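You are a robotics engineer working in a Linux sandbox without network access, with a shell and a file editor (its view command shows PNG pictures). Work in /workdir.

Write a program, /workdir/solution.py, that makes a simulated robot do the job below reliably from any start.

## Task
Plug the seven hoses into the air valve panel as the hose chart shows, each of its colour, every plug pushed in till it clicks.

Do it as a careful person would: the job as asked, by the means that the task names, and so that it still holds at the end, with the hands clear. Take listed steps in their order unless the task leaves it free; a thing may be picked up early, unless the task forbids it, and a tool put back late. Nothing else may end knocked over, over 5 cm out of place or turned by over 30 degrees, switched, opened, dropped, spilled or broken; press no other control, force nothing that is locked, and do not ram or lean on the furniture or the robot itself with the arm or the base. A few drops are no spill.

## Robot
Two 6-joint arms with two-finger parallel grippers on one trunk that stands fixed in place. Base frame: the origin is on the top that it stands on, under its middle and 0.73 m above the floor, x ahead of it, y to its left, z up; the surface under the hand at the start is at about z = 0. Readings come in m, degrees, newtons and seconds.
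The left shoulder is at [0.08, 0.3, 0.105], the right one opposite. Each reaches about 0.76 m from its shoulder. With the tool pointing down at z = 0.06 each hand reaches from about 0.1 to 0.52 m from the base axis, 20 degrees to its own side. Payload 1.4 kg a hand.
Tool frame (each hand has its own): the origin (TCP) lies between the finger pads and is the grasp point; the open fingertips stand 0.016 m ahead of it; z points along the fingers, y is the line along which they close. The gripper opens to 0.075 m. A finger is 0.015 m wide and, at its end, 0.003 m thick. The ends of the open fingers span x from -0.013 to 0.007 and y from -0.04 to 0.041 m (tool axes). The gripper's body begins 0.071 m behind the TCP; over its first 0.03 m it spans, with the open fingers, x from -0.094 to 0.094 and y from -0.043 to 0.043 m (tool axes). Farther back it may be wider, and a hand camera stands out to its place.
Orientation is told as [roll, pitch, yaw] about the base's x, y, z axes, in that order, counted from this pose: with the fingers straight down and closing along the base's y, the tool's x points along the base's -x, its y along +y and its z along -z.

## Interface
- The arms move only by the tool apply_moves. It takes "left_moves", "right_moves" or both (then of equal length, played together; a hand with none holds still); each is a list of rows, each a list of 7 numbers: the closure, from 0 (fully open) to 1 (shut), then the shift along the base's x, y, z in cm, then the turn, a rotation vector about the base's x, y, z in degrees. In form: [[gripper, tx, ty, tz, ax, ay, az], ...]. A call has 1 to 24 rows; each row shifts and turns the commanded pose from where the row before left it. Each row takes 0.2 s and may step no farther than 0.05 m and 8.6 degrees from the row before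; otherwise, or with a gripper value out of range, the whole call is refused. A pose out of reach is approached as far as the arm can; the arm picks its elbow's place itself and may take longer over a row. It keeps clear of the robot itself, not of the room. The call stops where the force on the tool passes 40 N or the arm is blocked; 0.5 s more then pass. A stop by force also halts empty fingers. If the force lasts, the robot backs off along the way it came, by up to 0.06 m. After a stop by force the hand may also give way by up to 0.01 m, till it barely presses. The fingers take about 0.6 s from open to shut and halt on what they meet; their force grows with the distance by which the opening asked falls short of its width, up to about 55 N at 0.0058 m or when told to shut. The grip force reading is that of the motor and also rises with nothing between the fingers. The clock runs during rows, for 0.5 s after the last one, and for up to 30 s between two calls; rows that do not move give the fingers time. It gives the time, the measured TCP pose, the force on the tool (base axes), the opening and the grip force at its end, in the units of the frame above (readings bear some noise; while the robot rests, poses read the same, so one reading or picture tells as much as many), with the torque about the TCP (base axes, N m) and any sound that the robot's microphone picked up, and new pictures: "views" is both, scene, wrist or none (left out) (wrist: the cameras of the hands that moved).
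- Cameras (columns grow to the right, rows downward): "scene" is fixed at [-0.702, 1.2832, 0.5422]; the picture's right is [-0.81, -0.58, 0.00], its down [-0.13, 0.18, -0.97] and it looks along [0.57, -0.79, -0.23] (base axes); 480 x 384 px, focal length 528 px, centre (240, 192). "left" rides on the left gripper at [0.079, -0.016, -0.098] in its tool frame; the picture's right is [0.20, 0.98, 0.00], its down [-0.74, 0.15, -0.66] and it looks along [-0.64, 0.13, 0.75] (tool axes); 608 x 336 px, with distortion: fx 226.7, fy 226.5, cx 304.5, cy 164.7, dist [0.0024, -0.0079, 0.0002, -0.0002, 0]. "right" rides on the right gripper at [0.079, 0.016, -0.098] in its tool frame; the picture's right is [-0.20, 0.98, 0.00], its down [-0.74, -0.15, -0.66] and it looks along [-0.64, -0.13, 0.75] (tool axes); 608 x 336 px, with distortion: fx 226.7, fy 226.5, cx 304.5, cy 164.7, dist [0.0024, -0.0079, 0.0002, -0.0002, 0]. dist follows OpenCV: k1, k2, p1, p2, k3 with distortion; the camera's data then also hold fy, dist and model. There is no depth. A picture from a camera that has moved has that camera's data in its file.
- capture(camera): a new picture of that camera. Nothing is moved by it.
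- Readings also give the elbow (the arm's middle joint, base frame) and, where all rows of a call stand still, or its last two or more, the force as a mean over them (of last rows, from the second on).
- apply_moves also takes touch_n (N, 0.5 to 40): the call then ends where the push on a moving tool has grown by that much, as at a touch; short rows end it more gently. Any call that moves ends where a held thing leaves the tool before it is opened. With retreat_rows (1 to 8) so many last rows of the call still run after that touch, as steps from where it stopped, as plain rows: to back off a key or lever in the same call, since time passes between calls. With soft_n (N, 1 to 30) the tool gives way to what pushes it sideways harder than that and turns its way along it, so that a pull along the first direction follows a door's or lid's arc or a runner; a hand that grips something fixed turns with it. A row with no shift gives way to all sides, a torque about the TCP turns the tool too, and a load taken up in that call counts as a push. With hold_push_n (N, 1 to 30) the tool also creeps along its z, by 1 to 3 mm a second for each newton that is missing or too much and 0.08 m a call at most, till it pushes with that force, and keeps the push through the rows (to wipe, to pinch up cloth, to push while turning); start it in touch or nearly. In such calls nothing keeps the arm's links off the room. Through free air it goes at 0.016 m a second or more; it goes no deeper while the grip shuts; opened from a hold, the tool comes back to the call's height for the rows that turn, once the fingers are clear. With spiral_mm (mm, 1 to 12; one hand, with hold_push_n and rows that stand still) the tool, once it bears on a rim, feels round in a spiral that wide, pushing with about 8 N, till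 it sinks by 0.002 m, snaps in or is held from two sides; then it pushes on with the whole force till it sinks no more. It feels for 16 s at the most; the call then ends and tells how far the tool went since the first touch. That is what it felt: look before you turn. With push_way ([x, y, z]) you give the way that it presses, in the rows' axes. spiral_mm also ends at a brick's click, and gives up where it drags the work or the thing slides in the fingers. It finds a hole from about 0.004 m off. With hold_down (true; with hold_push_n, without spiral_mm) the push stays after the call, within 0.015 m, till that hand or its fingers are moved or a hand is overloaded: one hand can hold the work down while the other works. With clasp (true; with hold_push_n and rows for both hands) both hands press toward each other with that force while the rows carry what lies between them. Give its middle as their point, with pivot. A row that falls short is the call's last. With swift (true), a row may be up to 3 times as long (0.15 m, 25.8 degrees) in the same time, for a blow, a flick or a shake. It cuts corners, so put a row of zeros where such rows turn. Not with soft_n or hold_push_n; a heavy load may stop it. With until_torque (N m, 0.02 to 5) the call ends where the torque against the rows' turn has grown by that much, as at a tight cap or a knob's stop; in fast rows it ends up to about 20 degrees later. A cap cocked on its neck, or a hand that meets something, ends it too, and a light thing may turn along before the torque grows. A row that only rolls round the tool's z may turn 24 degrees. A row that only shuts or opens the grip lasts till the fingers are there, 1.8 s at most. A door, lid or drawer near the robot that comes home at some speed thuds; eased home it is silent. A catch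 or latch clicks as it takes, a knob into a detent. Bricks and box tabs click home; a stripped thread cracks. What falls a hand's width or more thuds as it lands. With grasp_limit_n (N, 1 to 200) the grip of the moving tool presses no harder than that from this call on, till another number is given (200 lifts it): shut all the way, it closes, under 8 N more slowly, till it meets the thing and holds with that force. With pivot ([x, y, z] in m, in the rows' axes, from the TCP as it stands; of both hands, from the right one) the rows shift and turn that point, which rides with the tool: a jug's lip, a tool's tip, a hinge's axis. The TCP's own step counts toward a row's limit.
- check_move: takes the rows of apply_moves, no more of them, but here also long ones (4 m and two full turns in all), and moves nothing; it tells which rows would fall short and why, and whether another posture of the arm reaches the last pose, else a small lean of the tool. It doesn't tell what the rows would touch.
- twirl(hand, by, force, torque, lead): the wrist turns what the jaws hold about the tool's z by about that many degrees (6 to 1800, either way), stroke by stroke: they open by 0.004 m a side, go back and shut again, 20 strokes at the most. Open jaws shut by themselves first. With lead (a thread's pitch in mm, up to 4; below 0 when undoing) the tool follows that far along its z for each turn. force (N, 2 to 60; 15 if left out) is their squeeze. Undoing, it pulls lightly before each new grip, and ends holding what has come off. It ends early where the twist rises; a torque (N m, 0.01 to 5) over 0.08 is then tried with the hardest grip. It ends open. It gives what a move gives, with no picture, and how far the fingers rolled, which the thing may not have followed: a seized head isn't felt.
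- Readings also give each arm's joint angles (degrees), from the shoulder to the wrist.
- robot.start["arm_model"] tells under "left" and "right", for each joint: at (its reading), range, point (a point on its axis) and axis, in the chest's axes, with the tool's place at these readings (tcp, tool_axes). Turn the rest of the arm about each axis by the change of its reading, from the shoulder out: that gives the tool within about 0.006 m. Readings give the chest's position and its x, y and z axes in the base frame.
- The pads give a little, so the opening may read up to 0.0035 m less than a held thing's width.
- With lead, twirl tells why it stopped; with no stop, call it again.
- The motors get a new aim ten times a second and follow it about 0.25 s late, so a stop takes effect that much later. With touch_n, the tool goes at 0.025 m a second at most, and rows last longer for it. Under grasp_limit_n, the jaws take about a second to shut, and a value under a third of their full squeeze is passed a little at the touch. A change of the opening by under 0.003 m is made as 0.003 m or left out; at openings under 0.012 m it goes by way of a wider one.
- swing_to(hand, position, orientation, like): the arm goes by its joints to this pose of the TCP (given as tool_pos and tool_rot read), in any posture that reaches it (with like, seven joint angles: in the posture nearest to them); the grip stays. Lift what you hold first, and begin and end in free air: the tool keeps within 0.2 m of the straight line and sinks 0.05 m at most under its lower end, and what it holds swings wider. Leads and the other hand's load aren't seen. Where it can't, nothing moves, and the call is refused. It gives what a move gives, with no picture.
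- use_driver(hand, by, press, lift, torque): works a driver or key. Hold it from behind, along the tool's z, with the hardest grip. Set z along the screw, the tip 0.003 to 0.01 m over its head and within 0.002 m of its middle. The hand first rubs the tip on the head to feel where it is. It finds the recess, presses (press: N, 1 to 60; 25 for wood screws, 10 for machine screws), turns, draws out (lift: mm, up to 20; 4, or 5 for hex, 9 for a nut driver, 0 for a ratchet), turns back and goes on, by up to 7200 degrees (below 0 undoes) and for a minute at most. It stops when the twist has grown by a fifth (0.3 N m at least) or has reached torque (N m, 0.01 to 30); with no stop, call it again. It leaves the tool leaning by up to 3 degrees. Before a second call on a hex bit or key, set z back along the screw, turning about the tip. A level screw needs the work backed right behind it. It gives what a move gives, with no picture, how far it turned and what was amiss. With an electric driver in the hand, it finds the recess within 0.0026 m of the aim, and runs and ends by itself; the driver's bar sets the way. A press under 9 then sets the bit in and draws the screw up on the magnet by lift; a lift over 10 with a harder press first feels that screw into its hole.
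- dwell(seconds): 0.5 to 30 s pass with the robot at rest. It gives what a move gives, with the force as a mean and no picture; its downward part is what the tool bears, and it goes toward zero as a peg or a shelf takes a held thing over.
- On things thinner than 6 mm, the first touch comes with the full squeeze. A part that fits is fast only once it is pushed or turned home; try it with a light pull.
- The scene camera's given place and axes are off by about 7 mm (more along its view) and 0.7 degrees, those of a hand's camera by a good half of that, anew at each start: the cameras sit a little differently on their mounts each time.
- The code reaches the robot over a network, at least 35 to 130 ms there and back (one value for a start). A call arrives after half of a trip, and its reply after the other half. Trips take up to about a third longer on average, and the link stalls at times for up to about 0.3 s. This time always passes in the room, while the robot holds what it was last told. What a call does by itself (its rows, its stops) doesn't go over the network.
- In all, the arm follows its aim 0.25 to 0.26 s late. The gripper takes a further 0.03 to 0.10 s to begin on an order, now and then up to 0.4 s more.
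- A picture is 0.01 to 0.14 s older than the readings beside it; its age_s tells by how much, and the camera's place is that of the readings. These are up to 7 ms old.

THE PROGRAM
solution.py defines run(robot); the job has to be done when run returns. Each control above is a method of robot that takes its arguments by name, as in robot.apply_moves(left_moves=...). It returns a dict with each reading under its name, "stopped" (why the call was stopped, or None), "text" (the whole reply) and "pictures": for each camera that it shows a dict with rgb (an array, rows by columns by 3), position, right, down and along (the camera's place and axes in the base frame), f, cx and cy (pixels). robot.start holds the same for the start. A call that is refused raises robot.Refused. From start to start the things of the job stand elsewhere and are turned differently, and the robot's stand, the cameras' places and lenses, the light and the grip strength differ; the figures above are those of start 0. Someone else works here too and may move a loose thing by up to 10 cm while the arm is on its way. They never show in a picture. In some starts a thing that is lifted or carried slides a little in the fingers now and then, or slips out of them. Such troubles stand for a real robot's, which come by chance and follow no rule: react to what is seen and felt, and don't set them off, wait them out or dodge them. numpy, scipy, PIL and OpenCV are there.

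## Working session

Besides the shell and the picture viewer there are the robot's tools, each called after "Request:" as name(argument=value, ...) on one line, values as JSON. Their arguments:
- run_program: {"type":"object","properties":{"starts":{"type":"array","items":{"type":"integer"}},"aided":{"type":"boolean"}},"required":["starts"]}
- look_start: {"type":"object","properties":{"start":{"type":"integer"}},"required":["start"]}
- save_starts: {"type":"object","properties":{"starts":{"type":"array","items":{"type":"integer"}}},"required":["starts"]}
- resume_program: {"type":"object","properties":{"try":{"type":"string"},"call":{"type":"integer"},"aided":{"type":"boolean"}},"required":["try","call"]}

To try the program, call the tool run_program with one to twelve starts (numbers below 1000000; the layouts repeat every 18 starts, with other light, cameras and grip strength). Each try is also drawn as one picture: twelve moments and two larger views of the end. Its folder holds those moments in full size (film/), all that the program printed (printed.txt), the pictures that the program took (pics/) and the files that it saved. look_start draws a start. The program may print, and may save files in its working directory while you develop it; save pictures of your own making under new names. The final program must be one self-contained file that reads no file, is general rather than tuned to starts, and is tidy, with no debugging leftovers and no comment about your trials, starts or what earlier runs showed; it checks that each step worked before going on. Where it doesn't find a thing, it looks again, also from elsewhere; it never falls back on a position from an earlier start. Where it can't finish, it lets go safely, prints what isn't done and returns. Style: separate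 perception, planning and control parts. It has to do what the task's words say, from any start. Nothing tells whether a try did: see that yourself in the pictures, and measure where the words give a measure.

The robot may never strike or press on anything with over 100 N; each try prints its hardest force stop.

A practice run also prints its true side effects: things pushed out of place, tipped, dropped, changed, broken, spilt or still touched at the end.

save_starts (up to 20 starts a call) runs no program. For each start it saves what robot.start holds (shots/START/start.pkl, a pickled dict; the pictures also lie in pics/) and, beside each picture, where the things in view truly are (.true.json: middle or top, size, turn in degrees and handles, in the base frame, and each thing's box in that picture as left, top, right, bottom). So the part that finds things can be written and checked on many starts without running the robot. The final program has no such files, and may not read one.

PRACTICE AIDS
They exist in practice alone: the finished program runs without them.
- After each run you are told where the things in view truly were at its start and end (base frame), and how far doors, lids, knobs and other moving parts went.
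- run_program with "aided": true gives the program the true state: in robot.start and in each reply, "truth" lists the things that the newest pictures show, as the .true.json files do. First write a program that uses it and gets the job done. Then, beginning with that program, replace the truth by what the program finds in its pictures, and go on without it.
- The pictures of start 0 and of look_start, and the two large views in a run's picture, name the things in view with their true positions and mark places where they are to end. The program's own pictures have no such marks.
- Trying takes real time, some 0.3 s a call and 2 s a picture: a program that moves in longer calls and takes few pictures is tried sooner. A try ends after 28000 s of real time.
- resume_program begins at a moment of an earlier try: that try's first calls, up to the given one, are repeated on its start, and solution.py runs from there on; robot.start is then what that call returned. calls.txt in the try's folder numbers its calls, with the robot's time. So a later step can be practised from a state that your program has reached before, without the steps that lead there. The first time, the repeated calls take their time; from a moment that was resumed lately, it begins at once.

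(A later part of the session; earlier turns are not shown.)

View /workdir/v/a.png

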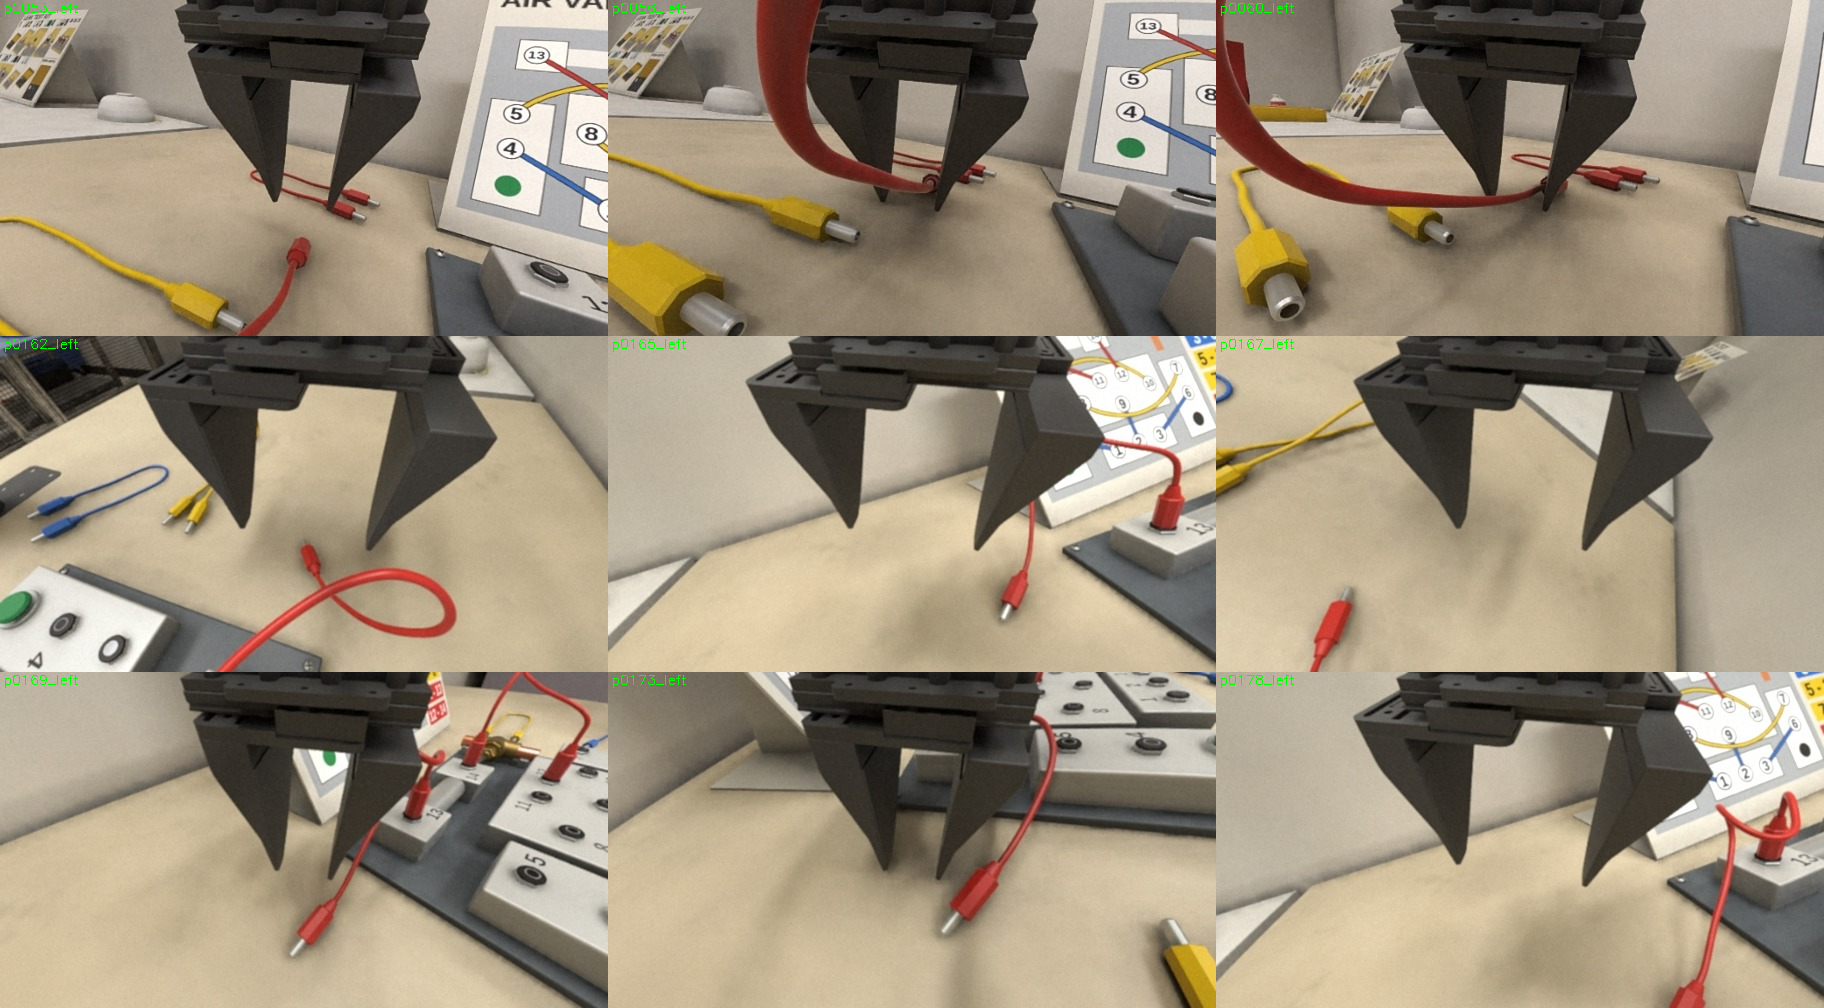

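```bash
cd /workdir; wc -l src/*.py dev/trace.py; cat src/a_model.py src/b_geometry.py
```

```text
    90 src/a_model.py
   248 src/b_geometry.py
   335 src/c_track.py
   354 src/d_plug.py
   165 src/e_world.py
   436 src/f_plan.py
   131 src/g_arm.py
   282 src/h_hand.py
   261 src/i_job.py
   130 dev/trace.py
  2432 total
"""Plugs the seven air hoses into the valve panel as the hose chart shows.

Parts: the known shapes, geometry, perception, planning, control and the job.
Lengths are in metres, joint angles in degrees, other angles in radians.
"""
import collections
import contextlib
import copy
import functools
import itertools
import math
from dataclasses import dataclass

import cv2
import numpy as np
from scipy.ndimage import map_coordinates
from scipy.spatial import cKDTree
from scipy.spatial.transform import Rotation

# ======================================================================================
# Known shapes
# ======================================================================================

MM = 0.001
UP = np.array([0.0, 0.0, 1.0])
SIDES = ("left", "right")

COLOURS = ("red", "yellow", "blue")
HOSE_LENGTHS = {"red": 0.26, "yellow": 0.32, "blue": 0.22}
Hose = collections.namedtuple("Hose", "colour sockets")
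# The hose chart, from the back of the panel to its front, so that finished hoses are least in the way.
CHART = (Hose("red", (12, 14)), Hose("red", (11, 13)), Hose("yellow", (5, 10)), Hose("yellow", (7, 8)),
         Hose("blue", (2, 9)), Hose("blue", (1, 4)), Hose("blue", (3, 6)))
PLUG_SPACING = 0.045
# How much less than its length a hose spans when its free plug trails over the table, and the
# hand's height at which that plug hangs under it.
TRAIL_SLACK, HANGING_HEIGHT = 0.095, 0.21

# The panel in its own frame: x towards the chart, y to the left, z up from the table.
PLATE_TOP, BLOCK_TOP, COLLAR_MID, COLLAR_TOP = 0.0074, 0.0338, 0.0385, 0.0397
COLLAR_RING, COLLAR_ROUND = 0.00662, 0.00107
SOCKETS = {n: np.array(xy) * MM for n, xy in {
    1: (-82, 42), 2: (-82, 0), 3: (-82, -42), 4: (-35, 135), 5: (10, 135), 6: (-35, -135),
    7: (10, -135), 8: (-2, 66), 9: (-20, 0), 10: (-2, -66), 11: (24, 22), 12: (24, -22),
    13: (95, 125), 14: (95, -5)}.items()}
# The sockets from which a hose reaches well out over the table.
OUTER_SOCKETS = (1, 2, 3, 4, 5, 6, 7, 13)
BUTTONS = np.array([(-79, 132), (-79, -132)]) * MM
PLATE = np.array([-118.0, 131.6, -174.8, 174.8]) * MM
BLOCKS = np.array([(-104.9, 27.8, 100.2, 162.2), (-104.9, 27.8, -162.2, -100.2),
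                   (-42.9, 45.8, -89.6, 89.6), (-104.9, -52.3, -67.6, 67.6),
                   (71.7, 117.4, 95.3, 144.5), (71.7, 117.4, -24.5, 24.5)]) * MM
# Cylinder, piston rod and brass valve as boxes (x0, x1, y0, y1, z0, z1).
FITTINGS = np.array([(81, 108, 24, 96, 0, 33), (91, 98, -78, -24, 0, 24),
                     (80, 109, -130, -72, 0, 36), (44, 140, -130, -105, 0, 34)]) * MM
# Outer walls of the blocks that can stand a plug upright: two ends and the inward direction.
WALLS = np.array([(-104.9, -60, -104.9, 60, 0), (-104.9, 108, -104.9, 154, 0), (-104.9, -154, -104.9, -108, 0),
                  (-97, 162.2, 20, 162.2, -90), (-97, -162.2, 20, -162.2, 90),
                  (80, 144.5, 109, 144.5, -90)]) * [MM, MM, MM, MM, math.pi / 180]

# The chart's stand, measured from the green dot on it: the dot's height, the foot's distance
# in front of it, the left and right ends, the top, and how far the face leans back.
DOT_HEIGHT, CHART_FOOT, CHART_LEFT, CHART_RIGHT, CHART_TOP, CHART_LEAN = 0.054, 0.032, 0.05, 0.372, 0.27, 0.52

# The plug along its axis, from the middle of the eight-sided body towards the stem.
BODY_HALF, BODY_FLAT, STEM_END, STEM_RADIUS = 0.012, 0.0065, 0.026, 0.003
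BODY_RINGS = ((0.006, BODY_HALF), (BODY_FLAT, 0.0115), (BODY_FLAT, -0.0115), (0.006, -BODY_HALF))
CONE_END, CONE_RADII, HOSE_RADIUS, RIM_RADIUS, STEM_BEVEL = -0.020, (0.005, 0.0033), 0.002, 0.0054, 0.0015
OCTAGON = np.array([(math.cos(a), math.sin(a), 0.0) for a in np.radians(np.arange(22.5, 360, 45))]) / 0.9239

# Outline of the two fingers as the left camera sees them (tool frame, fingers shut).
# The right gripper is the mirror image.
FINGER_OUTLINES = (
    np.array([(-46.9, -1.2, -42.3), (-11.2, -0.1, 13.7), (6.8, 0.3, 16.2), (7.0, -2.6, 14.2),
              (7.2, -7.2, -12.1), (9.1, -23.7, -55.3), (9.2, -23.7, -63.0),
              (-10.4, -23.3, -63.4)]) * MM,
    np.array([(-44.6, 0.6, -37.3), (-5.5, 0.3, 14.7), (7.2, 0.3, 14.8), (7.2, 3.0, 14.5),
              (7.2, 7.8, -11.9), (7.9, 22.7, -49.5), (8.2, 22.5, -71.7)]) * MM)
FULL_OPENING, PICK_OPENING, FINGERTIP = 0.075, 0.03, 0.0155
# Where the pads hold a plug (tool frame), and the places on its axis for a hold by its end or middle.
PAD, END_HOLD, MIDDLE_HOLD = np.array([0.0005, 0.0, 0.0105]), -0.011, -0.005
# The angles in the tool at which a plug can be pushed into a socket.
UPRIGHT = np.radians((50, 102))
# A finger in steps from its tip (x0, thickness, z0, z1), and the rest of the left hand as boxes.
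FINGER_STEPS = np.array([(-8, 4, 9, 15.5), (-16, 6, -1, 9), (-25, 8, -13, -1), (-35, 14, -27, -13),
                         (-47, 20, -42, -27), (-60, 24, -66, -42)]) * MM
HAND_BOXES = np.array([(-94, 10, -45, 45, -170, -66), (62, 95, -34, 2, -118, -84),
                       (10, 62, -22, -2, -130, -105)]) * MM
# The robot's own posts on the table: x, y, radius and height.
POSTS = np.array([(0.0, 0.0, 0.055, 0.6), (0.06, 0.3, 0.05, 0.4), (0.06, -0.3, 0.05, 0.4)])


# ======================================================================================
# Geometry
# ======================================================================================

def unit(v):
    return v / np.maximum(np.linalg.norm(v, axis=-1, keepdims=True), 1e-12)


def turn(rotvec):
    return cv2.Rodrigues(np.asarray(rotvec, float))[0]


def turn_between(R_from, R_to):
    return Rotation.from_matrix(R_to @ R_from.T).as_rotvec()


def heading(angle):
    return np.array([math.cos(angle), math.sin(angle), 0.0])


def skew(v):
    return np.array([[0, -v[2], v[1]], [v[2], 0, -v[0]], [-v[1], v[0], 0]])


@dataclass
class Pose:
    p: np.ndarray
    R: np.ndarray

    def __matmul__(self, other):
        return Pose(self.p + self.R @ other.p, self.R @ other.R)

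    def inverse(self):
        return Pose(-self.R.T @ self.p, self.R.T)

    def apply(self, points):
        return np.asarray(points) @ self.R.T + self.p

    def local(self, points):
        return (np.asarray(points) - self.p) @ self.R

    def shifted(self, shift):
        return Pose(self.p + shift, self.R)

    def moved(self, twist):
        return Pose(self.p + twist[:3], turn(twist[3:]) @ self.R)

    def twist_to(self, other):
        return np.r_[other.p - self.p, turn_between(self.R, other.R)]


def box_distance(points, boxes):
    """Signed distance from each point to each box (x0, x1, y0, y1, z0, z1)."""
    gap = np.maximum(boxes[:, 0::2] - points[:, None], points[:, None] - boxes[:, 1::2])
    return np.linalg.norm(np.maximum(gap, 0), axis=2) + np.minimum(gap.max(2), 0)


def first_hit(boxes, eye, rays):
    """How many ray lengths from the eye each ray first meets one of the boxes."""
    rays = np.where(np.abs(rays) < 1e-9, 1e-9, rays)[:, None]
    near, far = (boxes[:, 0::2] - eye) / rays, (boxes[:, 1::2] - eye) / rays
    enter, leave = np.minimum(near, far).max(2), np.maximum(near, far).min(2)
    return np.where((enter < leave) & (leave > 0), enter, np.inf).min(1)


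def grid(*axes):
    return np.stack(np.meshgrid(*axes, indexing="ij"), -1).reshape(-1, len(axes))


def leaning(direction, lean):
    """Tool axes with the body side towards a heading and the fingers leaning that way."""
    return turn(UP * direction) @ turn([0, -lean, 0]) @ np.diag([-1.0, 1.0, -1.0])


def hose_curve(start, start_way, end, end_way, length):
    """Points on a smooth curve of this length that leaves each end in the given direction."""
    t = np.linspace(0, 1, 25)[:, None]
    chord = (1 - t) ** 2 * (1 + 2 * t) * start + t ** 2 * (3 - 2 * t) * end
    bulge = 3 * t * (1 - t) * ((1 - t) * start_way + t * end_way)
    curves = chord + np.linspace(0.01, length, 30)[:, None, None] * bulge
    return curves[np.abs(np.linalg.norm(np.diff(curves, axis=1), axis=2).sum(1) - length).argmin()]


def panel_boxes(filled=(), shrink=0.0):
    """Everything solid on the plate, with the plugs in the filled sockets, in the panel's frame."""
    blocks = np.c_[BLOCKS, np.zeros(len(BLOCKS)), np.full(len(BLOCKS), BLOCK_TOP)]
    posts = [(x, y, 0.014, BLOCK_TOP + 0.009) for x, y in BUTTONS] + [(*SOCKETS[n], 0.008, 0.07) for n in filled]
    posts = [(x - half, x + half, y - half, y + half, 0, top) for x, y, half, top in posts]
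    return np.vstack([blocks, FITTINGS, posts]) + shrink * np.array([1, -1, 1, -1, 0, -1])


class Kinematics:
    """Closed-form model of one arm: base yaw, three pitch joints, wrist yaw and roll."""

    UPPER, FORE, BEND, WRIST, HAND, ASIDE, SHOULDER = 0.264, 0.2522, 0.2402, 0.074, 0.1662, 0.044, 0.02

    def __init__(self, side, model, chest):
        self.sign = 1 if side == "left" else -1
        self.base = np.array(chest) + [model["point"][0][0], model["point"][0][1], model["point"][1][2]]
        self.low, self.high = np.delete(np.array(model["range"]), 2, axis=0).T

    def chain(self, q):
        """The tool's pose, and a point on each joint's axis with that axis."""
        a = np.radians(q)
        out = heading(-self.sign * a[0])
        across = np.array([-out[1], out[0], 0.0])

        def pitched(angle):
            return math.sin(angle) * out + math.cos(angle) * UP

        shoulder = self.base + self.SHOULDER * out
        elbow = shoulder + self.UPPER * pitched(a[1])
        wrist = elbow + self.FORE * pitched(a[1] + a[2] - self.BEND)
        pitch, yaw, roll = a[1] + a[2] + a[3], self.sign * (a[4] - math.pi / 2), -self.sign * a[5]
        hub = wrist + self.WRIST * pitched(pitch)
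        x0 = pitched(pitch + math.pi / 2)
        z = math.cos(yaw) * pitched(pitch) + math.sin(yaw) * across
        y0 = math.cos(yaw) * across - math.sin(yaw) * pitched(pitch)
        x = math.cos(roll) * x0 + math.sin(roll) * y0
        y = math.cos(roll) * y0 - math.sin(roll) * x0
        tool = Pose(hub + self.HAND * z + self.ASIDE * x, np.array([x, y, z]).T)
        axes = np.array([-self.sign * UP, across, across, across, -self.sign * x0, -self.sign * z])
        return tool, np.array([self.base, shoulder, elbow, wrist, hub, hub]), axes

    def forward(self, q):
        return self.chain(q)[0]

    def inverse(self, tool):
        x, z = tool.R[:, 0], tool.R[:, 2]
        hub = tool.p - self.HAND * z - self.ASIDE * x - self.base
        swing = math.atan2(hub[1], hub[0])
        out = heading(swing)
        across = np.array([-out[1], out[0], 0.0])
        pitch = math.atan2(z @ out, z[2]) % (2 * math.pi)
        yaw = math.asin(max(-1.0, min(1.0, z @ across)))
        r = math.hypot(hub[0], hub[1]) - self.SHOULDER - self.WRIST * math.sin(pitch)
        h = hub[2] - self.WRIST * math.cos(pitch)
        cos_elbow = (r * r + h * h - self.UPPER ** 2 - self.FORE ** 2) / (2 * self.UPPER * self.FORE)
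        if abs(cos_elbow) >= 1:
            return None
        bend = math.acos(cos_elbow)
        lift = math.atan2(r, h) - math.atan2(self.FORE * math.sin(bend), self.UPPER + self.FORE * cos_elbow)
        x0 = math.cos(pitch) * out - math.sin(pitch) * UP
        y0 = math.cos(yaw) * across - math.sin(yaw) * (math.sin(pitch) * out + math.cos(pitch) * UP)
        roll = math.atan2(x @ y0, x @ x0)
        elbow = bend + self.BEND
        return np.degrees([-self.sign * swing, lift, elbow, pitch - lift - elbow,
                           self.sign * yaw + math.pi / 2, -self.sign * roll])

    def margin(self, q):
        """Degrees to the nearest joint limit or to the stretched elbow."""
        return float(min((q - self.low).min(), (self.high - q).min(), q[2] - 26))

    def gravity_torques(self, q):
        tool, at, axes = self.chain(q)
        masses = ((1, 1.3, (at[1] + at[2]) / 2), (2, 1.0, (at[2] + at[3]) / 2),
                  (3, 0.45, (at[3] + at[4]) / 2), (4, 1.0, at[4] + 0.05 * tool.R[:, 2]))
        torques = np.zeros(6)
        for link, mass, centre in masses:
            lever = centre - at[:link + 1]
            torques[:link + 1] += 9.81 * mass * (lever[:, 0] * axes[:link + 1, 1]
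                                                 - lever[:, 1] * axes[:link + 1, 0])
        return torques


class View:
    """One picture with the lens and the pose (right, down, along) of its camera."""

    def __init__(self, picture):
        self.rgb = np.ascontiguousarray(picture["rgb"][..., :3])
        self.grey = cv2.GaussianBlur(self.rgb.astype(np.float32).mean(2), (0, 0), 0.5)
        u, _, vt = np.linalg.svd(np.column_stack([picture["right"], picture["down"], picture["along"]]))
        self.pose = Pose(np.array(picture["position"], float), u @ vt)
        self.focal = np.array([picture["f"], picture.get("fy", picture["f"])])
        self.centre = np.array([picture["cx"], picture["cy"]])
        self.dist = np.array(picture.get("dist", np.zeros(5)), float)
        self.size = np.array(self.grey.shape[::-1])
        self.horizon = np.full(self.grey.shape, np.inf)
        red, green, blue = cv2.GaussianBlur(self.rgb.astype(np.float32), (0, 0), 0.5).transpose(2, 0, 1)
        tints = np.array([red - 1.2 * green, green - 1.2 * blue, blue - np.maximum(red, 0.6 * green)])
        # From 0 to 1, how surely a pixel has each of the hoses' colours.
        self.colours = np.clip(tints / (np.array([red, green, blue]) + 12) / 0.42, 0, 1)

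    def at(self, pose):
        other = copy.copy(self)
        other.pose = pose
        return other

    def cut_off(self, horizon):
        """This view with nothing shown beyond the given distance at each pixel."""
        other = copy.copy(self)
        other.horizon = np.minimum(self.horizon, horizon)
        return other

    def behind(self, frame, boxes):
        """This view without what the boxes, given in that frame, hide."""
        width, height = self.size // 2
        rays = self.rays(grid(np.arange(height), np.arange(width))[:, ::-1] * 2 + 0.5) @ frame.R
        distance = first_hit(boxes, frame.local(self.pose.p), rays).reshape(height, width)
        return self.cut_off(np.kron(distance, np.ones((2, 2))) + 0.003)

    def of(self, colour):
        """This view without what hoses of the other colours hide."""
        others = np.delete(self.colours, COLOURS.index(colour), axis=0).max(0)
        return self.cut_off(np.where(others > 0.6, 0, np.inf))

    def _distortion(self, x, y):
        k1, k2, p1, p2, k3 = self.dist
        r2 = np.minimum(x * x + y * y, 4.0)
        gain = r2 * (k1 + r2 * (k2 + r2 * k3))
        return (x * gain + 2 * p1 * x * y + p2 * (r2 + 2 * x * x),
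                y * gain + 2 * p2 * x * y + p1 * (r2 + 2 * y * y))

    def project(self, points):
        local = self.pose.local(points)
        depth = np.maximum(local[..., 2], 1e-3)
        x, y = np.clip(local[..., 0] / depth, -20, 20), np.clip(local[..., 1] / depth, -20, 20)
        dx, dy = self._distortion(x, y)
        return np.stack([x + dx, y + dy], -1) * self.focal + self.centre

    def rays(self, pixels):
        seen = (np.asarray(pixels, float) - self.centre) / self.focal
        x, y = seen[..., 0], seen[..., 1]
        for _ in range(4):
            dx, dy = self._distortion(x, y)
            x, y = seen[..., 0] - dx, seen[..., 1] - dy
        return unit(np.stack([x, y, np.ones_like(x)], -1) @ self.pose.R.T)

    def on_level(self, pixels, z):
        rays = self.rays(pixels)
        return self.pose.p + rays * ((z - self.pose.p[2]) / np.minimum(rays[..., 2], -1e-3))[..., None]

    def depth(self, points):
        return self.pose.local(points)[..., 2]

    def shows(self, points, border=3):
        """Which points lie in the picture and are not known to be hidden."""
        pixels = self.project(points)
        inside = ((pixels >= border) & (pixels <= self.size - 1 - border)).all(-1)
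        index = np.clip(np.rint(pixels), 0, self.size - 1).astype(int)
        near = np.linalg.norm(points - self.pose.p, axis=-1) < self.horizon[index[..., 1], index[..., 0]]
        return inside & near & (self.depth(points) > 0.02)

    def sample(self, image, points):
        pixels = self.project(points)
        return map_coordinates(image, [pixels[..., 1], pixels[..., 0]], order=1, mode="nearest")
```

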